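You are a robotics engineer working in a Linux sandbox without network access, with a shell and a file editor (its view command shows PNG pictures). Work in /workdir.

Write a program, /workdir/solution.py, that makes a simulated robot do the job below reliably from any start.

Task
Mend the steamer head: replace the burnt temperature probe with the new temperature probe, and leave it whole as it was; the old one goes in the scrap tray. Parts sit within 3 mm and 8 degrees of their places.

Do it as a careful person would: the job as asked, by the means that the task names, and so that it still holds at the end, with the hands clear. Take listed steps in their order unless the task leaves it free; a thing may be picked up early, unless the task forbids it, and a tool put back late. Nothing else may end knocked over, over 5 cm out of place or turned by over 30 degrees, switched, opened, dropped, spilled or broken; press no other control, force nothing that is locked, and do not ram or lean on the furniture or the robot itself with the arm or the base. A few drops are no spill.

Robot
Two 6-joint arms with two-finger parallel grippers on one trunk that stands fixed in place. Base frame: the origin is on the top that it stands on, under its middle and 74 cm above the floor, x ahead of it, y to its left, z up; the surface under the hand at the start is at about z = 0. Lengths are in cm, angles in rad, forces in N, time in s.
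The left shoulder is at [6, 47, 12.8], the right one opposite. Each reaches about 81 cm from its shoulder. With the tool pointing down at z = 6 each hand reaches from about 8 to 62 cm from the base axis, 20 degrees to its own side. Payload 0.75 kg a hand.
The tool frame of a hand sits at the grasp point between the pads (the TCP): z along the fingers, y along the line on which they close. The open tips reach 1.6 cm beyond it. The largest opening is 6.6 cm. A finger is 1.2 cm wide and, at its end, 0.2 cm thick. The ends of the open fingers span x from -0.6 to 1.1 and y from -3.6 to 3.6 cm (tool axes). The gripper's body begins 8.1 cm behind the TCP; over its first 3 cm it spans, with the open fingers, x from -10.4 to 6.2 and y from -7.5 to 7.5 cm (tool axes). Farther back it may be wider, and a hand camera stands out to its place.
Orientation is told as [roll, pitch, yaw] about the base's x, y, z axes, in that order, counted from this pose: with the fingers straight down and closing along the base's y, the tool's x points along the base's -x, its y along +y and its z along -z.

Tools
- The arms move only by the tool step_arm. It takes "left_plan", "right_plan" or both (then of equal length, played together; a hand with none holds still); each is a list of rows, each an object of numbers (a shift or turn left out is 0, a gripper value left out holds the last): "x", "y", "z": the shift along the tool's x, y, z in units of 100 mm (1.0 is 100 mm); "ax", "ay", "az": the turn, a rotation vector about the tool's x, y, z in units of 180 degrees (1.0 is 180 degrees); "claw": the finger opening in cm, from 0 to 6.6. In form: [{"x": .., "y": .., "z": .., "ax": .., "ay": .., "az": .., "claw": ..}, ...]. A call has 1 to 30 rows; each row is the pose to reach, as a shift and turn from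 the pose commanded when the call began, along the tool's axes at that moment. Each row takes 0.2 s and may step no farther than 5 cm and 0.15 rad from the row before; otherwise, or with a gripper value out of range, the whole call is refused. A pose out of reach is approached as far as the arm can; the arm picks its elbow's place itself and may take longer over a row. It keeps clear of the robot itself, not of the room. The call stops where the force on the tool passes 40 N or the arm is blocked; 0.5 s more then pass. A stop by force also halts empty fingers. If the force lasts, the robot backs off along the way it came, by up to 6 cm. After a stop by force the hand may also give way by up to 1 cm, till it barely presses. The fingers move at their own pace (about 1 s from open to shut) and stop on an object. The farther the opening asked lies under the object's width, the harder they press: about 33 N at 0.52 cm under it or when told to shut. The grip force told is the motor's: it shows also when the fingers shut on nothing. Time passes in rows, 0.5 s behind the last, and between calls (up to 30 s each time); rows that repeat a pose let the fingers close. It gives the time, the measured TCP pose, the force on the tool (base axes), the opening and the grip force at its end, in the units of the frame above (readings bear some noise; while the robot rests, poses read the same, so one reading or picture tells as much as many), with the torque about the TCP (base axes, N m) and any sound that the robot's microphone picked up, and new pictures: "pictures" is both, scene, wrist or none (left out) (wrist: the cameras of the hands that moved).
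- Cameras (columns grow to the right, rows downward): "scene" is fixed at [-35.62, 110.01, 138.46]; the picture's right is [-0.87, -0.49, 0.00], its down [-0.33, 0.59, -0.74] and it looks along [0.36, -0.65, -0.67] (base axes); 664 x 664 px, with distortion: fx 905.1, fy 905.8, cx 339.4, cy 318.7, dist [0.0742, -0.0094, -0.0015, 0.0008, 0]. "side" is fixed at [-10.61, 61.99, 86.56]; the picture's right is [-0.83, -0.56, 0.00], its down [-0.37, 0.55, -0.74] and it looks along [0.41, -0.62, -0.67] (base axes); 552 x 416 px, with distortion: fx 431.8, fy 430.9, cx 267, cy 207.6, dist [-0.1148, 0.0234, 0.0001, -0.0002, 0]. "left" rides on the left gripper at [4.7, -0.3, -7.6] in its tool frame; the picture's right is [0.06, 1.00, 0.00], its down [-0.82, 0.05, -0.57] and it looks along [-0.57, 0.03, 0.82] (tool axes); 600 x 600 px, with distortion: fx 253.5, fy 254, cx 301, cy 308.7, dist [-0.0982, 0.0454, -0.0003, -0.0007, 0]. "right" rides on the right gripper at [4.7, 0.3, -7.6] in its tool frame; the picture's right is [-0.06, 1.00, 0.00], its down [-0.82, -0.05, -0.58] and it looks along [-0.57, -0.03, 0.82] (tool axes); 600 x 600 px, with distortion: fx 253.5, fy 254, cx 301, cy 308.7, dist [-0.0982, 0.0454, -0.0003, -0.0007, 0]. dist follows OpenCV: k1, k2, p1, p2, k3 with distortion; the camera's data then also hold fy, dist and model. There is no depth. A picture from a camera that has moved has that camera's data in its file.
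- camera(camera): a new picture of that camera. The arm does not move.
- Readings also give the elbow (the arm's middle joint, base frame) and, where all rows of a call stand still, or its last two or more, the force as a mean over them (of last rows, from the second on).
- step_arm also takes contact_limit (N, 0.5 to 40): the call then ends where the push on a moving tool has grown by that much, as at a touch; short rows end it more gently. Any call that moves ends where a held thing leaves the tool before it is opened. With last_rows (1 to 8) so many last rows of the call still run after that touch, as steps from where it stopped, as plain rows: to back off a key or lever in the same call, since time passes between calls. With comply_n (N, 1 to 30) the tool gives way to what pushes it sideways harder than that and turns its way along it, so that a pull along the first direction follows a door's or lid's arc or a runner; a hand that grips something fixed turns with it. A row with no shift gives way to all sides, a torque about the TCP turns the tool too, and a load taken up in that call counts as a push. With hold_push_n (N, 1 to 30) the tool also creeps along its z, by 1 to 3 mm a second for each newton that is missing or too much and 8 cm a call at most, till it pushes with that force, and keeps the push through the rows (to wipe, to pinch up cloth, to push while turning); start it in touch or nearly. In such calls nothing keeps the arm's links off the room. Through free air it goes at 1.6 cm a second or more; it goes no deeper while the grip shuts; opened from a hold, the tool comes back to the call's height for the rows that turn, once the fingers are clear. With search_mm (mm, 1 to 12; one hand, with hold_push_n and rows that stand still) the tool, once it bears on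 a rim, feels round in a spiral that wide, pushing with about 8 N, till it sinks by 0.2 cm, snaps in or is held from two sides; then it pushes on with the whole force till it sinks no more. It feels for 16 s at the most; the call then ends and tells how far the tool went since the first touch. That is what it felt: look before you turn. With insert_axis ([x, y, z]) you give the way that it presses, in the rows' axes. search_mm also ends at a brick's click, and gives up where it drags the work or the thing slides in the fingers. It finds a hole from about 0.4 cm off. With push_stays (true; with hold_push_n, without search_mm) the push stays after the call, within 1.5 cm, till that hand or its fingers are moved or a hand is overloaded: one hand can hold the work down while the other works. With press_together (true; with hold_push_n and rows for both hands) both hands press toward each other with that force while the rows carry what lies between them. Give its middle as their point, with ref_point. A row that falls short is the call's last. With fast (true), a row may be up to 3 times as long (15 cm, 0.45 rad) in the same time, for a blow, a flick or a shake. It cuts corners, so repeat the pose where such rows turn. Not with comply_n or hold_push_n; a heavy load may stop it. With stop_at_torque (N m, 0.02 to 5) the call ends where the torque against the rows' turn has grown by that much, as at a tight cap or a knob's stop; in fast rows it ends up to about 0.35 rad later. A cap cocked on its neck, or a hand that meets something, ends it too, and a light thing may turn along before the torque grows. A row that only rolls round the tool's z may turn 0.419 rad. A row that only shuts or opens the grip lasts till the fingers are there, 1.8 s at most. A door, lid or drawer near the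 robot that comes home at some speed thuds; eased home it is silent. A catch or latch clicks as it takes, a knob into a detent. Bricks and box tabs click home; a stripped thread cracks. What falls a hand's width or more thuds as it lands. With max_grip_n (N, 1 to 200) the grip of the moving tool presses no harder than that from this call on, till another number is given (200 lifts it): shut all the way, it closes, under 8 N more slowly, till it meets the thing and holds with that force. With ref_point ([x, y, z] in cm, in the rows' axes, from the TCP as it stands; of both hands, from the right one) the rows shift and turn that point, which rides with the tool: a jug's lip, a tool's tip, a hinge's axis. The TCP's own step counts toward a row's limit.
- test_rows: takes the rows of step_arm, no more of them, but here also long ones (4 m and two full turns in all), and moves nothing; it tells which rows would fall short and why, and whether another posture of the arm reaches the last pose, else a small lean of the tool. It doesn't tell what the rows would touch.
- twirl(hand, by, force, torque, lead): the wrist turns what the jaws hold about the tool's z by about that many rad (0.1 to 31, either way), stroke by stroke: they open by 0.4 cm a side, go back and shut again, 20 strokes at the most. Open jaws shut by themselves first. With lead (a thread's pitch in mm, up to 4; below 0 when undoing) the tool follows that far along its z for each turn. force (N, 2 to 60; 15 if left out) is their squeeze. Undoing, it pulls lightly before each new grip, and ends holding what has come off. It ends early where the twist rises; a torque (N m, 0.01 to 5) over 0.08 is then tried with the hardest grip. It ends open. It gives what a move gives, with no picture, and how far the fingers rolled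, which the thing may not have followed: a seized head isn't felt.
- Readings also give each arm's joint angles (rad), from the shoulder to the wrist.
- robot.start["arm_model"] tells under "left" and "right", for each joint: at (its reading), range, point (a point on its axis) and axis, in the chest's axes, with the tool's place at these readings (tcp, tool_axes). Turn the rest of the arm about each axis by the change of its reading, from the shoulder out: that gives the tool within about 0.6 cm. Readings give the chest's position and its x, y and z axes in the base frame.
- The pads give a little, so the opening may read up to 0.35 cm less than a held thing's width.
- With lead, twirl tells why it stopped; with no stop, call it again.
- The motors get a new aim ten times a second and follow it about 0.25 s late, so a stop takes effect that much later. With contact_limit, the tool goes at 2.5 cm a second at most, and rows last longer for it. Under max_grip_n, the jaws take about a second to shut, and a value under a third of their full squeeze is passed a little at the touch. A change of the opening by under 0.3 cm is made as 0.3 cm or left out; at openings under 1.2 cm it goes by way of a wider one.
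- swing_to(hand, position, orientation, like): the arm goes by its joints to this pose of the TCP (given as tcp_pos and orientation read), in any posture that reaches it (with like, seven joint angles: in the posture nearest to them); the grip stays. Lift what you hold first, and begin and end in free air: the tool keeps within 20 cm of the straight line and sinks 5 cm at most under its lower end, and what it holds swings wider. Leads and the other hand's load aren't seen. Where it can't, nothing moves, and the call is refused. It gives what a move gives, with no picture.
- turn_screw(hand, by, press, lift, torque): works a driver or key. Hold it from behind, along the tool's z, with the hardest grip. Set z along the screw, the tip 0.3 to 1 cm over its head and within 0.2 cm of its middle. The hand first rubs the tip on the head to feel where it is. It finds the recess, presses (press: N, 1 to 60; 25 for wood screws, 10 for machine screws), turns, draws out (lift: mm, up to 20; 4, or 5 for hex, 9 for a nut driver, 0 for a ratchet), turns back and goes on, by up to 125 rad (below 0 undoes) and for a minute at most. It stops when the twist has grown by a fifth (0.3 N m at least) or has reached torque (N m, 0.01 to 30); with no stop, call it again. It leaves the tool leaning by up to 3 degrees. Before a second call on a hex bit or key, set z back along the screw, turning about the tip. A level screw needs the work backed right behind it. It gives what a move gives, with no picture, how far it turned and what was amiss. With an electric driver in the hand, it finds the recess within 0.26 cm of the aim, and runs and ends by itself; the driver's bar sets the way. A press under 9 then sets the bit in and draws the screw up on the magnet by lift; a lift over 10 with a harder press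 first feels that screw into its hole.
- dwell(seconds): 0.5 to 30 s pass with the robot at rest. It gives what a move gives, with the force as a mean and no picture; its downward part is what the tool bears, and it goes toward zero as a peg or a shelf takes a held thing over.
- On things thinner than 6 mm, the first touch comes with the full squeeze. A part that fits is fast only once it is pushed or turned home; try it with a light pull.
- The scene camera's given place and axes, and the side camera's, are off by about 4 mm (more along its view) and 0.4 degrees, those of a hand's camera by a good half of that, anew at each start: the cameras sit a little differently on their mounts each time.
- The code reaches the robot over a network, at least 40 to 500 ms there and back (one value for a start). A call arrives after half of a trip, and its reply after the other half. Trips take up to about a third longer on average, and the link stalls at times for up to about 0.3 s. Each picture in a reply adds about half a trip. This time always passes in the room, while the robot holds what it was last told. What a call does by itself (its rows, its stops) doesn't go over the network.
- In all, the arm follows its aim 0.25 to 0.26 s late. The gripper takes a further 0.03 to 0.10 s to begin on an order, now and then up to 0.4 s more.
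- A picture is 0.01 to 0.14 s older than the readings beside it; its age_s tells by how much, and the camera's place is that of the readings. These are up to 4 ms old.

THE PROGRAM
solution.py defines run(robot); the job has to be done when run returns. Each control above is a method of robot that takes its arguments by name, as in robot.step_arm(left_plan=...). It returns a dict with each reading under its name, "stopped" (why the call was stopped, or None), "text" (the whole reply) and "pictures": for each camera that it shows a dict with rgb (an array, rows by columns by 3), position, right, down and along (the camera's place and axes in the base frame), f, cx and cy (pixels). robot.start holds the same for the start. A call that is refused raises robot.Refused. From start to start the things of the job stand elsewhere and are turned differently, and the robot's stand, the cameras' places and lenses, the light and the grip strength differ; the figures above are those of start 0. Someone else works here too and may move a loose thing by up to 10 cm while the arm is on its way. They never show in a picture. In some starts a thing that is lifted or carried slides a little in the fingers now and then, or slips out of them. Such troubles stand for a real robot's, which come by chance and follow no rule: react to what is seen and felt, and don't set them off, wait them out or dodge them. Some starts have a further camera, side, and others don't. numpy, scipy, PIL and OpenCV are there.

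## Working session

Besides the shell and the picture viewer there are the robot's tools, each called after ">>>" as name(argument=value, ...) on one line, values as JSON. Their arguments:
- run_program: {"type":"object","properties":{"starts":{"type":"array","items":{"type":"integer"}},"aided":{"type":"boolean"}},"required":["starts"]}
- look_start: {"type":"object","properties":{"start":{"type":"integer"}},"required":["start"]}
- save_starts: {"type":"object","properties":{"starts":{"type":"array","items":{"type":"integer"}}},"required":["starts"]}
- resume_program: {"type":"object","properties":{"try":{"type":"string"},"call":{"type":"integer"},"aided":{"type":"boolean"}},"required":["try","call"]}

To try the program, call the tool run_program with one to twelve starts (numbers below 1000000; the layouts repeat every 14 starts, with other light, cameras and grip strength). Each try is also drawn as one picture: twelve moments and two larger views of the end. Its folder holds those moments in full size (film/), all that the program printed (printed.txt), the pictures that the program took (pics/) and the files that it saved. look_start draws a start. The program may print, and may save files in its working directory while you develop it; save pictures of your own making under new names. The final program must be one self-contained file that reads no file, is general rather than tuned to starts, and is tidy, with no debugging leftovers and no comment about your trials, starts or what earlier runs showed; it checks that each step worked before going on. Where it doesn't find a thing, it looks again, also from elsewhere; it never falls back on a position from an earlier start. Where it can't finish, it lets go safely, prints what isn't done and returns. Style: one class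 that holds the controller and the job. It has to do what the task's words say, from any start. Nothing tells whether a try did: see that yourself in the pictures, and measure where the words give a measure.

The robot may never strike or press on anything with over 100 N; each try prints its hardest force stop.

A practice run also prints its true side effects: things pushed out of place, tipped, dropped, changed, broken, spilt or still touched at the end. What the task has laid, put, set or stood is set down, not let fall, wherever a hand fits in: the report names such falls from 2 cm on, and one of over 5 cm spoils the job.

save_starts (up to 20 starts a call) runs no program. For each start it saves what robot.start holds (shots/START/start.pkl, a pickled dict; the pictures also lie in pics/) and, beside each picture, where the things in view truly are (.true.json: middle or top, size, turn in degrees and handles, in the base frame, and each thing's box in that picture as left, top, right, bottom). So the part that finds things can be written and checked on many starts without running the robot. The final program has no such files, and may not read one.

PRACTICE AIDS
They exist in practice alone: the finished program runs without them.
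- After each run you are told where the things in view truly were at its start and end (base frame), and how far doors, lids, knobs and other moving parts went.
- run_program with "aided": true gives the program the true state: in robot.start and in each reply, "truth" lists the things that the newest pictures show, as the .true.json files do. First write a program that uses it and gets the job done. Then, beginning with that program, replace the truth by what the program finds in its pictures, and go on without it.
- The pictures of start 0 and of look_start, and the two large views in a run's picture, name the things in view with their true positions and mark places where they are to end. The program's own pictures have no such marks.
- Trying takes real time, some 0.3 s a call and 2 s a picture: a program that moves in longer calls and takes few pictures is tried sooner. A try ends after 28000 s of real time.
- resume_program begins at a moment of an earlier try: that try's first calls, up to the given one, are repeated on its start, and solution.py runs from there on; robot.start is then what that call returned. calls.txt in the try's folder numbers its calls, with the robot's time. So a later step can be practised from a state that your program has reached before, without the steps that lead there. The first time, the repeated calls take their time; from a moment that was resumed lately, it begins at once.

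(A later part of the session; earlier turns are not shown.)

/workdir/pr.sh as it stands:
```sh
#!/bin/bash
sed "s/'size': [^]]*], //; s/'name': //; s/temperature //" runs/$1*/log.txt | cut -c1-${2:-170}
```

```bash
cd /workdir && cat src/f_steps.py; cat dev/tail.py dev/y3.py; cat sum.sh tr.sh
```

```text
    # ---- handling

    def ground(self, points):
        """The height of what lies under the points: the table, the head, its cover or the tray."""
        things = {head_height: self.head, cover_height: self.cover.pose, tray_height: self.tray.pose}
        return np.max([height(carry(inv(pose), points))
                       for height, pose in things.items() if pose is not None], 0)

    def clash(self, part, tcp, opening):
        """How many points of the fingers would lie in other things at a pose; those of the
        gripper's body count many times."""
        local = hand_points(opening)
        points = carry(tcp, local)
        inside = (points[:, 2] < self.ground(points) - .2) & (part is not self.cover)
        for other in (self.cap, self.old, self.new):
            if other is not part and other.pose is not None:
                inside |= within(other.profile + (.2, 0), carry(inv(other.pose), points))
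        return inside @ np.where(local[:, 2] < -5, 50, 1)

    def can_hold(self, part, tcp, room):
        return not self.clash(part, tcp, part.width + room) and self.reaches(tcp)

    def grips(self, part, leans, spins, goals):
        """The ways to grip a part and to hold it so at one of the goals, each with its effort.
        The hand's leans from the part's axis come in order of preference; spins are about it."""
        for (rank, lean), spin, shift in product(enumerate(leans), spins, (0, -.7, .7)):
            pose, turn, sideways = part.pose, frame(turn=spin * Z), abs(np.sin(lean))
            grip = hand_pose((part.grip + shift * sideways) * Z, lean=lean) @ frame(.42 * sideways * Z)
            if part.profile is PROBE:
                axis = pose[:3, 2]
                pose = axes_frame(pose[:3, 3], np.cross(axis, Z) + .1 * X * axis[2], axis) @ turn
            else:
                grip = turn @ grip
            tcp = pose @ grip
            if slant(tcp) < 1 and -.55 < heading(tcp) < 2.65:
                misses = sum(norm(gap(tcp, miss) / np.repeat((1.2, .5), 3)) < 1 for miss in part.misses)
                cost = effort(tcp) + .2 * rank + abs(shift) + 3 * misses
                for goal, room in product(goals, (2, 1, .6)):
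                    if slant(goal @ grip) < 1:
                        yield SimpleNamespace(effort=cost + effort(goal @ grip) + 2 / room, pose=pose,
                                              grip=grip, goal=goal, opening=part.width + room)

    def plan(self, part, leans, spins, goals):
        """The easiest of the grips that have room, else of those that only graze; or None."""
        # Far out the arm stands higher than it reckons, so a part may seem sunk into the table.
        sunk = max(.6 - carry(part.pose, part.middle)[2], 0)
        grips = sorted(self.grips(part, leans, spins, goals), key=lambda plan: plan.effort)
        for grazes, plan in product((0, 4, 10), grips):
            tcp = raised(plan.pose @ plan.grip, sunk)
            way = [tcp @ frame(-back * Z) for back in (0, 2, 4.5)]
            if (all(self.clash(part, pose, plan.opening) <= grazes for pose in way)
                    and all(map(self.reaches, [*way, raised(tcp, 6)]))
                    and self.can_hold(part, plan.goal @ plan.grip, 1)):
                return plan

    def take(self, part, plan):
        """Grip a part as planned, looking at it once more on the way."""
        if not plan:
            raise Mishap(f'the hand cannot get at the {part.name}')
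        part.pose, grip = plan.pose, plan.grip
        part.misses += (part.pose @ grip,)
        self.travel(part.pose @ grip @ frame(-4.5 * Z), claw=plan.opening)
        self.settle(part.pose @ grip @ frame(-2.6 * Z), tolerance=.2)
        found = self.refit(part, self.look(), part.pose)
        if found.share > part.share:
            part.pose = found.pose
        elif beyond(RIM_OUT, carry(inv(self.head) @ part.pose, [part.middle])) > 0:
            raise Mishap(f'the {part.name} is not where it was')
        self.settle(part.pose @ grip, 1, .12)
        self.fingers(0)
        if abs(self.opening - part.width) > .3:
            self.fingers(plan.opening)
            raise Mishap(f'the {part.name} was not gripped')
        hold = inv(self.tcp) @ part.pose
        hold = axes_frame(hold[:3, 3], hold[:3, 0], hold[:3, 2] * [1, 0, 1])
        hold[1, 3] = 0  # the pads centre and square what they close on
        self.held, self.hold, part.seated, part.misses = part, hold, False, ()

    def check_hold(self):
        """Look how the part now sits in the fingers; gives how far it has shifted there."""
        part, view = self.held, self.look()
        pads, before = view.tcp @ frame(TIPS - Z), view.tcp @ self.hold
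        if part is self.new and unit(gap(view.camera, pads)[:3]) @ before[:3, 2] > .96:
            return 0  # seen end on, it shows too little to go by
        guesses = [raised(pads @ frame(turn=turn * Y) @ inv(pads) @ before, -slide)
                   for turn in (0, -.2, .2, -.4, .4) for slide in (0, .6)]
        play = .1 if part.profile is PROBE else .2
        fits = [fit([view], part.edges, guess, (play, .06, .25, .02, .3 * play, .03), 7, pads, 3)
                for guess in guesses]
        for found in fits:
            found.hits /= 1 + 2 * norm(gap(found.pose, before)[3:])  # small turns are likelier
        found = best(fits, part.share)
        if not found:
            raise Mishap(f'the {part.name} does not sit well in the fingers')
        pose = frame(NEAR_ERROR * gap(view.camera, pads)[:3]) @ found.pose
        self.hold, shift = inv(view.tcp) @ pose, norm(gap(pose, before)[:3])
        if part is self.cap and shift > .5:  # held askew, it could lever the probe out
            raise Mishap(f'the {part.name} has shifted in the fingers')
        return shift

    def holding_at(self, pose):
        """The TCP pose that brings the held part to pose."""
        return pose @ inv(self.hold)

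    def lift(self):
        """Draw the held part straight up, off its seat if it has one, to its carrying height."""
        start = self.tcp
        for rise in np.arange(.7, 2.6, .3):
            self.move(raised(start, rise), free=False)
            if self.tcp[2, 3] > start[2, 3] + .45:
                break
        else:
            raise Mishap(f'the {self.held.name} does not come off')
        self.move(raised(start, max(self.held.aloft - (start @ self.hold)[2, 3], .7)), .5)

    def bring(self, goal):
        """Right the lifted part, and carry it to over goal."""
        aloft, pose = self.held.aloft, self.tcp @ self.hold
        if self.held.profile is PROBE and norm(gap(goal, pose)[3:]) > 1.2:
            self.move(hand_pose((*carry(self.tcp, TIPS)[:2], aloft + 2.8)), 2)
        elif pose[:3, 2] @ goal[:3, 2] < .99:
            self.move(self.holding_at(axes_frame(pose[:3, 3], pose[:3, 0], goal[:3, 2])), 2)
        self.move(self.holding_at(raised(goal, aloft - goal[2, 3])), 2)

    def fetch(self, part, plan):
        self.take(part, plan)
        if part is self.cover:
            self.head_edges = None
        self.lift()
        self.bring(plan.goal)

    def release(self):
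        part, self.held = self.held, None
        self.relax()
        part.pose = self.tcp @ self.hold
        self.fingers(part.width + 1.4)
        self.move(self.tcp @ frame(-3.5 * Z), 1)

    def set_down(self, pose):
        self.settle(self.holding_at(raised(pose, 1.3)), 1.5, .25)
        self.lower(self.holding_at(pose), 1)
        self.release()

    def offer(self, pose, depth):
        """Line the held part up over its seat and feel it that deep in; true if it got there."""
        above = raised(pose, depth + 1)
        self.settle(self.holding_at(above), 1, .25)
        if self.check_hold() > .6:
            return False
        if not self.can_hold(self.held, self.holding_at(pose), .5):
            raise Mishap(f'the {self.held.name} needs a new grip')
        self.settle(self.holding_at(above), .3, .1, self.hold[:3, 3])
        height = self.lower(self.holding_at(pose), .6, .15)
        if height < .4 or self.held is self.new:
            return height < 1
        self.check_hold()
        return (self.tcp @ self.hold)[2, 3] - pose[2, 3] < .7

    def seat(self, pose, depth, snaps):
        """Put the held part into its seat, press it till it snaps if it does so, and let go."""
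        part = self.held
        for shift in (0 * Y, 0 * Y, Y, -Y, X, -X):
            self.heard, aim = '', pose @ frame(.15 * shift)
            if self.offer(aim, depth) and (not snaps or self.press(self.holding_at(aim), 34)):
                part.seated = snaps
                self.release()
                part.pose = pose
                return
            if part is self.cap and (self.tcp @ self.hold)[2, 3] < pose[2, 3] + 1.8:
                break  # drawn off from so deep, it may unseat the probe
            self.lift()
        raise Mishap(f'the {part.name} does not go home')

    def back_off(self):
        """Set down what is held, at its resting place if the way there is free, and raise the hand."""
        part = self.held
        if self.empty_handed():
            self.held, part.pose, self.album = None, self.tcp @ self.hold, []
            if part is not self.cover:
                part.pose = frame((*part.pose[:2, 3], self.ground(part.pose[None, :3, 3])[0]))
        elif part and part.rest is not None:
            rest, part.rest = part.rest, None
            self.lift()
            self.bring(rest)
            self.set_down(rest)
        elif part:
            self.lower(self.tcp, 9)
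            self.release()
        self.relax()
        self.fingers(min(max(self.opening, 2.6), 6.6))
        self.move(raised(self.tcp, max(13 - carry(self.tcp, TIPS)[2], 1)), 1.5, free=False)

    def at_home(self, part, shift):
        """Whether a part is within that shift of its seat, and square to it."""
        pose = inv(part.home) @ part.pose
        angle = tilt(pose) if part.profile is PROBE else norm(gap(pose, np.eye(4))[3:])
        return norm(carry(pose, part.middle) - part.middle) < shift and angle < .13

    def cap_is_off(self):
        axis = carry(inv(self.head) @ self.cap.pose, np.outer(range(5), Z))
        return norm(axis[:, :2], axis=1).min() > 1.8

    # ---- the steps: each looks, and gives True if it sees its work done; else it acts

    def remove_cover(self):
        cover = self.cover
        if cover.pose is not cover.home:
            pose = inv(self.head) @ self.locate(cover)
            if tilt(pose) < .1 and beyond(RIM_OUT, carry(pose, COVER_TOP[:, 0])).min() > 0:
                self.head_edges = open_head_edges
                return True
        cover.rest = self.head @ COVER_PARK
        self.fetch(cover, self.plan(cover, COVER_LEANS, COVER_SPINS, [cover.rest]))
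        self.set_down(cover.rest)

    def remove_cap(self):
        self.locate(self.cap)
        if self.cap_is_off():
            return True
        self.park_cap()

    def park_cap(self):
        """Stand the cap in the shell between the bore and its terminal. If it has fallen over,
        it can only be raised part of the way in one grip."""
        cap = self.cap
        cap.rest = self.head @ CAP_PARK
        fallen = tilt(cap.pose) > 1.3
        leans, angles = ([1.3, 1.1, 1.6, .9], [.8]) if fallen else (CAP_LEANS, [0, .2, .4])
        goals = [cap.rest @ frame(1.48 * np.sin(angle) * Z, angle * X) for angle in angles]
        plan = self.plan(cap, leans, CAP_SPINS, goals)
        self.fetch(cap, plan)
        self.set_down(plan.goal)
        cap.pose = cap.rest @ frame((0, -.5, .55), .38 * X)  # its wires push it over

    def scrap_old_probe(self):
        old, tray = self.old, self.tray
        self.locate(tray)
        areas = (scrap_area(view, self.refit(tray, view, tray.pose).pose) for view in self.album[-2:])
        if old.pose is not old.home and min(areas) > .3:
            return True
        x, y, z = carry(inv(tray.pose) @ self.locate(old), old.middle)
        if abs(x) < 4.7 and abs(y) < 3.5 and z < 3.3:
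            return True
        goals = [frame(tray.pose[:3, 3] + TRAY_FLOOR_Z * Z) @ pose
                 for pose in [np.eye(4), *lying(Y), *lying(-Y)]]
        plan = self.plan(old, [0, *FISHING_LEANS, .3, -.3, .6, -.6], PROBE_SPINS, goals)
        self.fetch(old, plan)
        place = tray.pose[:3, 3]
        if self.refit(tray, self.look(), tray.pose).share < tray.share:
            plan.goal = frame(self.locate(tray)[:3, 3] - place) @ plan.goal
            self.bring(plan.goal)
        self.set_down(plan.goal)

    def fit_new_probe(self):
        new = self.new
        self.locate(new)
        new.seated = self.at_home(new, .4)
        if new.seated:
            return True
        plan = (self.plan(new, [-.3, -.45, -.15, 0, -.6, -.75], PROBE_SPINS, [new.home])
                or self.plan(new, [.67], PROBE_SPINS, [new.home @ frame(turn=-2.2 * Z)]))
        if plan:
            new.rest = plan.pose
            self.fetch(new, plan)
            self.seat(plan.goal, BORE_Z - PROBE_SEAT_Z, False)
        else:
            # It has fallen: lay it on the parked cover, where the hand can come at it aslant.
            bench = frame(carry(self.locate(self.cover), (0, 6.3, TOP_Z)))
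            plan = self.plan(new, FISHING_LEANS, PROBE_SPINS, [bench @ pose for pose in lying(-X)])
            new.rest = None
            self.fetch(new, plan)
            self.set_down(plan.goal)

    def refit_cap(self):
        cap = self.cap
        self.locate(cap)
        if cap.seated and self.at_home(cap, .35):
            return True
        if tilt(cap.pose) > .65 or not self.cap_is_off():
            self.park_cap()
        elif self.new.seated or self.fit_new_probe():
            self.new.seated = False  # if this try fails, the probe has to be seen again
            cap.rest = self.head @ CAP_PARK
            self.fetch(cap, self.plan(cap, CAP_LEANS, CAP_SPINS, [cap.home]))
            self.seat(cap.home, 3.55, True)

    def refit_cover(self):
        cover = self.cover
        self.locate(cover)
        if cover.seated and self.at_home(cover, .6):
            return True
        cover.rest = self.head @ COVER_PARK
        self.fetch(cover, self.plan(cover, COVER_LEANS, COVER_SPINS, [cover.home]))
        self.seat(cover.home, .5, True)

    def run(self):
        steps = [(self.survey, 'find the steamer head'),
                 (self.remove_cover, 'take off the cover'),
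                 (self.remove_cap, 'pull off the contact cap'),
                 (self.scrap_old_probe, 'put the burnt probe in the scrap tray'),
                 (self.fit_new_probe, 'put in the new probe'),
                 (self.refit_cap, 'press on the contact cap'),
                 (self.refit_cover, 'press on the cover')]
        while steps and self.carry_out(*steps[0]):
            steps.pop(0)
        self.get_clear()
        above = raised(self.tcp, 8)
        if self.reaches(above):
            with suppress(Mishap):
                self.move(above)
        print('Not done: ' + '; '.join(text for _, text in steps) if steps else 'The head is mended.')

    def carry_out(self, step, text):
        """Repeat a step till it sees its work done, or till one mishap keeps coming back."""
        mishaps = []
        for _ in range(14):
            try:
                if step():
                    return True
            except (Mishap, np.linalg.LinAlgError, cv2.error) as mishap:
                print(f'On the way to {text}: {mishap}.')
                self.get_clear()
                mishaps.append(str(mishap))
                if mishaps.count(str(mishap)) > 3:
                    break
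        return False

    def get_clear(self):
        for _ in range(3):
            with suppress(Mishap):
                return self.back_off()


def run(robot):
    ProbeSwap(robot).run()


# ======== dev only
import pickle, time
np.set_printoptions(precision=2, suppress=True, linewidth=220)
def plog(*a):
    with open('log.txt', 'a') as f: print(*a, file=f)
def n(): return '%3d' % (Dev.ncall - 1)
class Dev(ProbeSwap):
    views = []; truth = {}; ncall = 0; forces = []; verbose = False; drops = {}; count = {}
    def take_reading(s, reply):
        super().take_reading(reply); Dev.ncall += 1; s.forces.append([round(f) for f in reply['right_wrist_force']])
        for t in reply.get('truth') or []: s.truth[t['name']] = dict(t, at=Dev.ncall - 1)
        if reply.get('heard') or reply.get('stopped'): plog(n(), '!! t', reply['time'], reply.get('heard'), str(reply.get('stopped'))[:90], 'at', carry(s.kinematics(s.joints)[0], TIPS))
    def move(s, goal, *a, **k):
        r = super().move(goal, *a, **k)
        if s.verbose:
            e = gap(s.tcp @ frame(TIPS), goal @ frame(TIPS))
            plog(n(), 'mv', carry(goal, TIPS), 'err', e[:3], np.degrees(e[3:]).round(1), 'F', s.reply['right_wrist_force'], 'op', s.opening)
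        return r
    def snapshot(s):
        v = super().snapshot(); v.n = Dev.ncall - 1; v.truth = s.reply.get('truth'); v.head = s.head; v.held = s.held and s.held.name; v.hold = s.hold; s.views.append(v); return v
    def correct(s, view, *a):
        t = s.tcp; super().correct(view, *a); e = gap(s.tcp @ frame(TIPS), t @ frame(TIPS))
        if norm(e[:3]) > .2: plog(n(), 'fix jump', e[:3], np.degrees(e[3:]).round(1), 'bias', np.degrees(s.bias).round(1))
    def cmp(s, part, T):
        if T is None: return 'None'
        c = {'head cover': (0, .3, 6.7), 'contact cap': (0, .2, 2), 'scrap tray': (0, 0, 1.1)}.get(part.name, (0, 0, 2.35)); T = frame((31.6, -21, 0)) @ inv(s.head) @ T
        out = '%s tilt %.0f yaw %.0f' % (carry(T, c), np.degrees(tilt(T)), np.degrees(heading(T)) - 90)
        for k, t in s.truth.items():
            if k.replace('temperature ', '') == part.name: out += ' | true@%d %s %s %s' % (t['at'], t['centre'], t['tilt'], t['yaw'])
        return out
    def confirm(s, part, views, hint):
        r = super().confirm(part, views, hint)
        sh = [round(fit([v], part.edges, hint if r is None else r, (.12, .01), 5, tries=4).share, 2) for v in views]
        plog(n(), 'confirm', part.name, 'ok' if r is not None else 'NO', list(map(float, sh)), s.cmp(part, hint if r is None else r)); return r
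    def check_hold(s):
        h = s.hold; r = super().check_hold(); e = gap(s.hold, h)
        plog(n(), 'hold %.2f' % r, 'change', e[:3], np.degrees(e[3:]).round(1), s.cmp(s.held, s.tcp @ s.hold)); return r
    def fingers(s, opening, *a):
        r = super().fingers(opening, *a)
        if opening == 0 and not s.held: s.shut = s.opening
        return r
    def lower(s, *a, **k):
        r = super().lower(*a, **k); plog(n(), 'lowered to %.2f' % r); return r
    def press(s, *a, **k):
        s.forces = []; r = super().press(*a, **k); plog(n(), 'pressed', r, gap(s.tcp, a[0])[:3], s.forces[-3:-1]); return r
    def take(s, part, plan):
        super().take(part, plan); plog(n(), 'taken', part.name, s.opening, 'slant %.2f yaw %.2f' % (np.pi - tilt(s.tcp), heading(s.tcp)), s.cmp(part, part.pose))
    def carry_out(s, step, text):
        plog(n(), '====', text, 't', s.reply['time']); s.step = step.__name__
        def wrapped():
            try: return step()
            except Mishap as m: plog(n(), 'MISHAP', m, getattr(s, 'shut', '') if 'gripped' in str(m) else ''); raise
        return super().carry_out(wrapped, text)
    def save(s):
        out = [{k: x for k, x in vars(v).items() if k not in ('image', 'free', 'shape')} for v in s.views]
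        pickle.dump(dict(views=out, head=s.head, mount=s.mount), open('views.pkl', 'wb'))
class Exp(Dev):
    def lower(s, goal, *a, **k):
        s.trace = (goal, []); r = super().lower(goal, *a, **k); T = np.array(s.trace[1]); s.trace = None
        if len(T):
            for i, name in enumerate(('x', 'y', 'h', 'F')): plog('      ', name, ' '.join('%3.0f' % (x * (100, 100, 100, 1)[i]) for x in T[:, i]))
        return r
    trace = None
    def take_reading(s, reply):
        super().take_reading(reply)
        if s.trace: p = s.hold[:3, 3]; s.trace[1].append((*(carry(s.tcp, p) - carry(s.trace[0], p)), reply['right_wrist_force'][2]))
    def lift(s):
        s.verbose = False
        try: super().lift()
        finally: s.verbose = False
def run(robot):
    s = Exp(robot)
    try: s.run()
    except Exception:
        import traceback; plog(traceback.format_exc()); print('CRASH')
    finally: plog(n(), 'end t', s.reply['time']); s.save()
#!/bin/bash
# sum.sh 013 : one line per try + troubles
for d in /workdir/runs/$1*; do echo "== $(basename $d) $(tail -1 $d/printed.txt | cut -c1-80) $(tail -1 $d/log.txt | cut -c1-20)"; grep -E "MISHAP|NO |stopped|thud|Error|left the|knock|crack" $d/log.txt | sed "s/temperature //; s/the commanded.*measured//" | cut -c1-${2:-150} | head -${3:-8}; done
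#!/bin/bash
/workdir/pr.sh $1 ${2:-150} | grep -v "fix jump"
```

```bash
cd /workdir && ./tr.sh 029_start2005 190 | sed -n '1,200p' | cut -c1-200; ls runs/029_start2005 runs/029_start2005/pics | head -80
```

```text
  0 ==== find the steamer head t 0.0
 14 ==== take off the cover t 24.9
 21 taken head cover 1.5 slant 0.01 yaw 1.57 [ 31.6 -20.7   6.7] tilt 0 yaw -90 | true@21 [31.6, -20.7, 6.7] 0 -90.0
 22 !! t 37.6 pop None at [ 31.83 -21.58   8.32]
 30 lowered to 0.08
       x  -3  -3  -3   2   2
       y  -2  -7  -5  -1  -1
       h  88  56  30   8   8
       F   2   3   2  10  20
 37 confirm head cover ok [0.85, 0.92] [ 15.04 -18.71   2.33] tilt 0 yaw -90 | true@37 [15.1, -18.5, 2.2] 0 -90.0
 37 ==== pull off the contact cap t 63.7
 43 confirm contact cap ok [0.75, 0.73] [ 31.61 -20.79   4.54] tilt 1 yaw -90 | true@43 [31.6, -20.8, 4.6] 0 -90.0
 48 taken contact cap 1.99 slant 0.01 yaw 1.56 [ 31.6  -20.77   4.5 ] tilt 0 yaw -90 | true@48 [31.6, -20.8, 4.6] 0 -90.0
 49 !! t 89.4 pop None at [ 31.75 -21.36   5.45]
 59 lowered to -0.14
       x -15  -6  -4  -7  -7  -3
       y -10   0   4  -1  -0   2
       h  94  57  21 -13 -13 -14
       F   2   3   3   1   8  16
 66 confirm contact cap ok [0.68, 0.58] [ 31.64 -17.37   3.79] tilt 23 yaw -91 | true@66 [31.6, -17.3, 3.8] 23 -90.0
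 66 ==== put the burnt probe in the scrap tray t 118.9
 71 confirm scrap tray ok [0.93, 0.93] [ 23.83 -42.2    0.89] tilt 1 yaw -12 | true@71 [23.5, -42.1, 1.1] 0 -102.0
 76 confirm burnt probe ok [0.59, 0.51] [ 31.58 -21.02   3.79] tilt 0 yaw -90 | true@76 [31.6, -21.0, 3.8] 0 -90.0
 81 taken burnt probe 1.05 slant 0.01 yaw 1.63 [ 31.57 -21.04   3.82] tilt 0 yaw -86 | true@81 [31.6, -21.0, 3.8] 0 -90.0
 90 lowered to 0.45
       x   4  10  -8   1
       y   5   6  10  14
       h 120  92  54  45
       F   3   4   3  13
 97 confirm scrap tray ok [0.93, 0.92] [ 23.74 -42.25   0.94] tilt 1 yaw -12 | true@97 [23.5, -42.1, 1.1] 0 -102.0
 97 ==== put in the new probe t 185.9
104 confirm new probe ok [0.73, 0.73] [25.44 10.18  1.87] tilt 0 yaw -90 | true@104 [25.8, 10.0, 2.4] 0 -74.0
115 taken new probe 1.05 slant 0.30 yaw 1.63 [25.41 10.14  1.94] tilt 0 yaw -86 | true@115 [25.7, 10.1, 2.4] 1 -74.0
122 hold 0.28 change [ 0.15 -0.01 -0.24] [ 0.2  0.6 -0.1] [ 31.57 -21.03   7.07] tilt 1 yaw -90 | true@122 [31.6, -21.1, 7.1] 1 -77.0
151 lowered to -0.12
       x  11   6   6   9   5   4  -3   1   8   7   7   5   5   3   3   6   3   6   1   4   2   4   4   4
       y   7   2   0  -1  -4  -7  -2   1   0  -1   1  -0  -1  -0   0   2   2  -1  -6  -4  -2  -2  -1   2
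       h 296 284 270 259 237 222 197 191 175 173 156 145 130 118 100  83  66  52  38  22  -2 -11 -12 -12
       F   2   1   2   3   2   4   3   3   3   3   3   4   3   4   4   4   4   4   2   3   4   8   9  14
158 confirm new probe ok [0.71, 0.71] [ 31.65 -21.     3.79] tilt 0 yaw -90 | true@158 [31.7, -21.0, 3.8] 0 -78.0
158 ==== press on the contact cap t 299.8
164 confirm contact cap ok [0.69, 0.6] [ 31.65 -17.36   3.76] tilt 23 yaw -90 | true@164 [31.6, -17.3, 3.8] 23 -90.0
169 taken contact cap 1.99 slant 0.41 yaw 1.56 [ 31.64 -17.38   3.77] tilt 24 yaw -90 | true@169 [31.7, -17.3, 3.8] 23 -90.0
175 hold 0.48 change [ 0.43  0.01 -0.19] [-0.1  5.8  0.4] [ 31.64 -21.22   9.33] tilt 6 yaw -90 | true@175 [31.6, -21.1, 9.1] 7 -90.0
198 !! t 364.3 None stopped in row 2 (right hand): the force on the tool passed its limit at 40 N (the reading at [ 31.44 -21.06   6.83]
198 lowered to 1.76
       x   5   7   6   9  12   2   2   5   7  10   9   5   5   9  -3  -4  16 -33
       y  -2  -6  -2  -1  -1  -6 -11  -8  -7  -7  -5  -9  -1   2 -13 -10 -12   8
       h 440 420 398 384 372 353 344 331 321 301 292 267 254 244 221 213 201 176
       F   2   3   2   4   3   3   3   2   3   3   3   4   2   3   3   2   2  -0
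199 MISHAP the contact cap has shifted in the fingers 
209 lowered to 0.00
       x   0  -1  -7  -6  -4  -1
       y   5   6  -4  -5  -2   1
       h 115  87  50  26  -0  -0
       F   2   3   3   2   6  16
219 confirm contact cap ok [0.61, 0.73] [ 31.66 -16.09   3.43] tilt 6 yaw -93 | true@219 [31.7, -16.0, 3.4] 5 -92.0
225 confirm new probe NO [0.24, 0.4] [ 31.65 -21.     3.79] tilt 0 yaw -90 | true@225 [31.6, -20.2, 3.8] 5 -16.0
262 confirm new probe NO [0.25, 0.34] [ 31.08 -18.16   1.93] tilt 92 yaw -165 | true@262 [32.3, -21.2, 3.7] 2 102.0
266 confirm new probe NO [0.17, 0.33] [ 32.17 -18.02   1.99] tilt 88 yaw -19 | true@266 [31.6, -21.8, 3.7] 3 84.0
272 confirm new probe NO [0.21, 0.24] [ 31.82 -14.28   2.18] tilt 100 yaw -3 | true@272 [32.3, -20.8, 3.8] 2 92.0
276 confirm new probe NO [0.33, 0.19] [ 31.57 -13.37   3.24] tilt 87 yaw -117 | true@276 [31.9, -22.5, 4.1] 68 -174.0
282 confirm new probe ok [0.65, 0.64] [ 31.57 -21.04   3.89] tilt 1 yaw -90 | true@282 [31.6, -21.0, 3.8] 0 -162.0
289 taken contact cap 1.99 slant 0.10 yaw 1.52 [ 31.67 -16.09   3.41] tilt 6 yaw -93 | true@289 [31.6, -16.0, 3.4] 5 -93.0
294 hold 0.13 change [ 0.13 -0.02 -0.02] [0.4 0.4 0.5] [ 31.57 -20.92   9.15] tilt 1 yaw -90 | true@294 [31.5, -20.9, 9.1] 1 -90.0
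329 lowered to 0.10
       x   0   1  -2  -1  -9  -3  -3  -3  -4  -2  -2   0   8   4   1   1  -0  -1   1  -1  -0   1   4   5   8   2   3   2  -1  -1  -0   1
       y  12   8   7   8  -2   5   5   4   4   4   2   5  10   9   6  -0  -2   0   0  -1  -0   3   5   7   7   3   1  -0  -2  -3  -3  -3
       h 455 441 428 408 383 371 354 340 328 316 306 282 268 258 238 226 210 199 183 170 149 137 118 106  98  69  57  38  25  11  10  10
       F   2   2   3   2   1   3   3   3   3   3   4   3   3   2   3   3   3   3   4   4   3   3   4   3   3   1   2   3   3   4   9  11
331 !! t 651.5 snap None at [ 31.79 -21.42   5.03]
332 pressed True [ 0.02 -0.07  0.01] [[-2, -2, 7], [-1, -2, 10]]
339 confirm contact cap ok [0.74, 0.75] [ 31.61 -20.79   4.54] tilt 1 yaw -90 | true@339 [31.6, -20.8, 4.6] 0 -90.0
339 ==== press on the cover t 667.5
345 confirm head cover ok [0.85, 0.93] [ 15.03 -18.62   2.28] tilt 0 yaw -90 | true@345 [15.1, -18.5, 2.2] 0 -90.0
351 taken head cover 1.5 slant 0.00 yaw 1.57 [ 15.   -18.58   2.21] tilt 0 yaw -90 | true@351 [15.2, -18.5, 2.2] 0 -90.0
356 hold 0.50 change [0.03 0.01 0.49] [-0.1 -0.5 -0.1] [ 31.66 -20.66   7.71] tilt 1 yaw -90 | true@356 [31.7, -20.7, 7.7] 1 -90.0
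371 lowered to 0.15
       x   8   4  11  12   7   9   2   5  -4   6   7   7
       y  -8 -10  -3  -4  -6  -6 -10  -9  -1   0   6   6
       h 138 129 110 104  86  80  58  51  36  24  16  15
       F   3   3   3   2   3   2   2   5   2   5  11  13
376 !! t 727.2 snap None at [ 31.78 -21.51   8.4 ]
377 pressed True [-0.03  0.03  0.06] [[1, 2, 19], [3, 3, 26]]
384 confirm head cover ok [0.85, 0.93] [ 31.64 -20.65   6.66] tilt 0 yaw -90 | true@384 [31.6, -20.7, 6.7] 0 -90.0
388 end t 749.3
runs/029_start2005:
calls.txt
film
film.png
log.txt
pics
printed.txt
solution.py
views.pkl

runs/029_start2005/pics:
000_left.json
000_left.png
000_right.json
000_right.png
000_scene.json
000_scene.png
000_side.json
000_side.png
003_right.json
003_right.png
006_right.json
006_right.png
008_right.json
008_right.png
009_right.json
009_right.png
012_right.json
012_right.png
015_right.json
015_right.png
018_right.json
018_right.png
021_right.json
021_right.png
044_right.json
044_right.png
047_right.json
047_right.png
052_right.json
052_right.png
055_right.json
055_right.png
059_right.json
059_right.png
082_right.json
082_right.png
084_right.json
084_right.png
089_right.json
089_right.png
091_right.json
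091_right.png
095_right.json
095_right.png
097_right.json
097_right.png
101_right.json
101_right.png
109_right.json
109_right.png
120_right.json
120_right.png
123_right.json
123_right.png
126_right.json
126_right.png
129_right.json
129_right.png
132_right.json
132_right.png
139_right.json
139_right.png
152_right.json
152_right.png
189_right.json
189_right.png
191_right.json
191_right.png
196_right.json
```

```bash
cd /workdir && cat dev/v1.py dev/off.py | head -90
```

```text
from off import *
run=sys.argv[1]; ns=list(map(int,sys.argv[2].split(','))); c=tuple(map(int,sys.argv[3].split(','))); half=int(sys.argv[4]); k=float(sys.argv[5])
V=new(run); ims=[]
S={'contact cap':cap_edges,'new probe':new_probe_edges,'burnt probe':burnt_probe_edges,'head cover':cover_edges}
for n in ns:
    v=max((v for v in V if v.n<=n),key=lambda v:v.n)
    im=draw(v,S[v.held] if v.held else (lambda e:VENTS[:1]),v.tcp@v.hold if v.held else frame((0,0,-99)),k=k,half=half,centre=c); cv2.putText(im,str(v.n),(2,14),0,.5,(255,255,0)); ims.append(im)
show(ims,min(len(ims),int(1000/(2*half*k))))
import sys, pickle, glob, json, os
exec(''.join(open(f).read() for f in sorted(glob.glob('/workdir/src/[abc]_*.py'))))
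from vis import show
np.set_printoptions(precision=2, suppress=True, linewidth=200)
def rpy(p, o): return frame(p, o[2]*Z) @ frame(turn=o[1]*Y) @ frame(turn=o[0]*X) @ frame(turn=np.pi*Y)
def old(run):
    log = pickle.load(open(f'/workdir/runs/{run}/log.pkl', 'rb')); fs = sorted(glob.glob(f'/workdir/runs/{run}/pics/*right.png'))
    L = [(t, r) for t, r, _ in log if 'right' in r.get('pictures', {})]; out = []
    for f, (t, r) in zip(fs[-len(L):], L):
        v = make_view(r['pictures']['right'], r['right_opening']); v.tag = t; v.path = f; v.truth = r.get('truth'); v.tool = rpy(r['right_tcp_pos'], r['right_orientation']); out.append(v)
    return out
def draw(v, shape, pose, k=3, half=65, g=.6, centre=None, mask=False):
    e = shape((inv(pose) @ v.camera)[:3, 3]); uv = project(v, e[:, 0], pose); seen = sample(v.free, uv[None])[0] > 250
    c = np.round(np.median(uv, 0)) if centre is None else np.array(centre); im = v.image.clip(0, 255).copy()
    if mask: im[v.free == 0, 2] = 120
    im = cv2.getRectSubPix(im.astype(np.uint8), (2*half, 2*half), (c[0]-.5, c[1]-.5)); im = cv2.resize(im, None, fx=k, fy=k, interpolation=cv2.INTER_CUBIC); im = (255*(im/255.)**g).astype(np.uint8)
    for u, s in zip(uv, seen):
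        if abs(u).max() < 3000: cv2.circle(im, tuple(int(a) for a in ((u - c + half + .5)*k - .5)*16), 16, (0, 255, 0) if s else (255, 0, 255), -1, cv2.LINE_AA, 4)
    return im
HEAD = frame((31.6, -21, 0))
def fix(v, shape, reach=16, tries=25):
    r = fit([v], shape, HEAD, (.6,.035), reach, v.camera, tries); r = fit([v], shape, r.pose, (.6,.035), 3, v.camera); v.camera = HEAD @ inv(r.pose) @ v.camera; return r
def new(run):
    d = (glob.glob(f'/workdir/runs/{run}') or glob.glob(f'/workdir/runs/{run}*'))[0]; D = pickle.load(open(d + '/views.pkl', 'rb')); fs = sorted(glob.glob(d + '/pics/*right.png'), key=lambda f: int(os.path.basename(f).split('_')[0]))[-len(D['views']):]; out = []
    for f, x in zip(fs, D['views']):
        c = json.load(open(f.replace('.png', '.json'))); c['rgb'] = cv2.imread(f)[..., ::-1]; v = make_view(c, x['opening']); v.head = D['head']; vars(v).update(x); v.path = f; out.append(v)
    return out
```

```bash
cd /workdir && cd dev && python3 v1.py 029_start2005 175,199,294 305,250 150 1.1; grep -n "passed its limit" -r ../runs/029_start2005/calls.txt | cut -c1-400; sed -n '195,201p' ../runs/029_start2005/calls.txt | cut -c1-500
```

```text
195 360.6 s step_arm
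196 361.7 s step_arm
197 362.8 s step_arm
198 364.3 s step_arm
199 365.2 s step_arm
200 368.9 s step_arm
201 370.6 s step_arm
```

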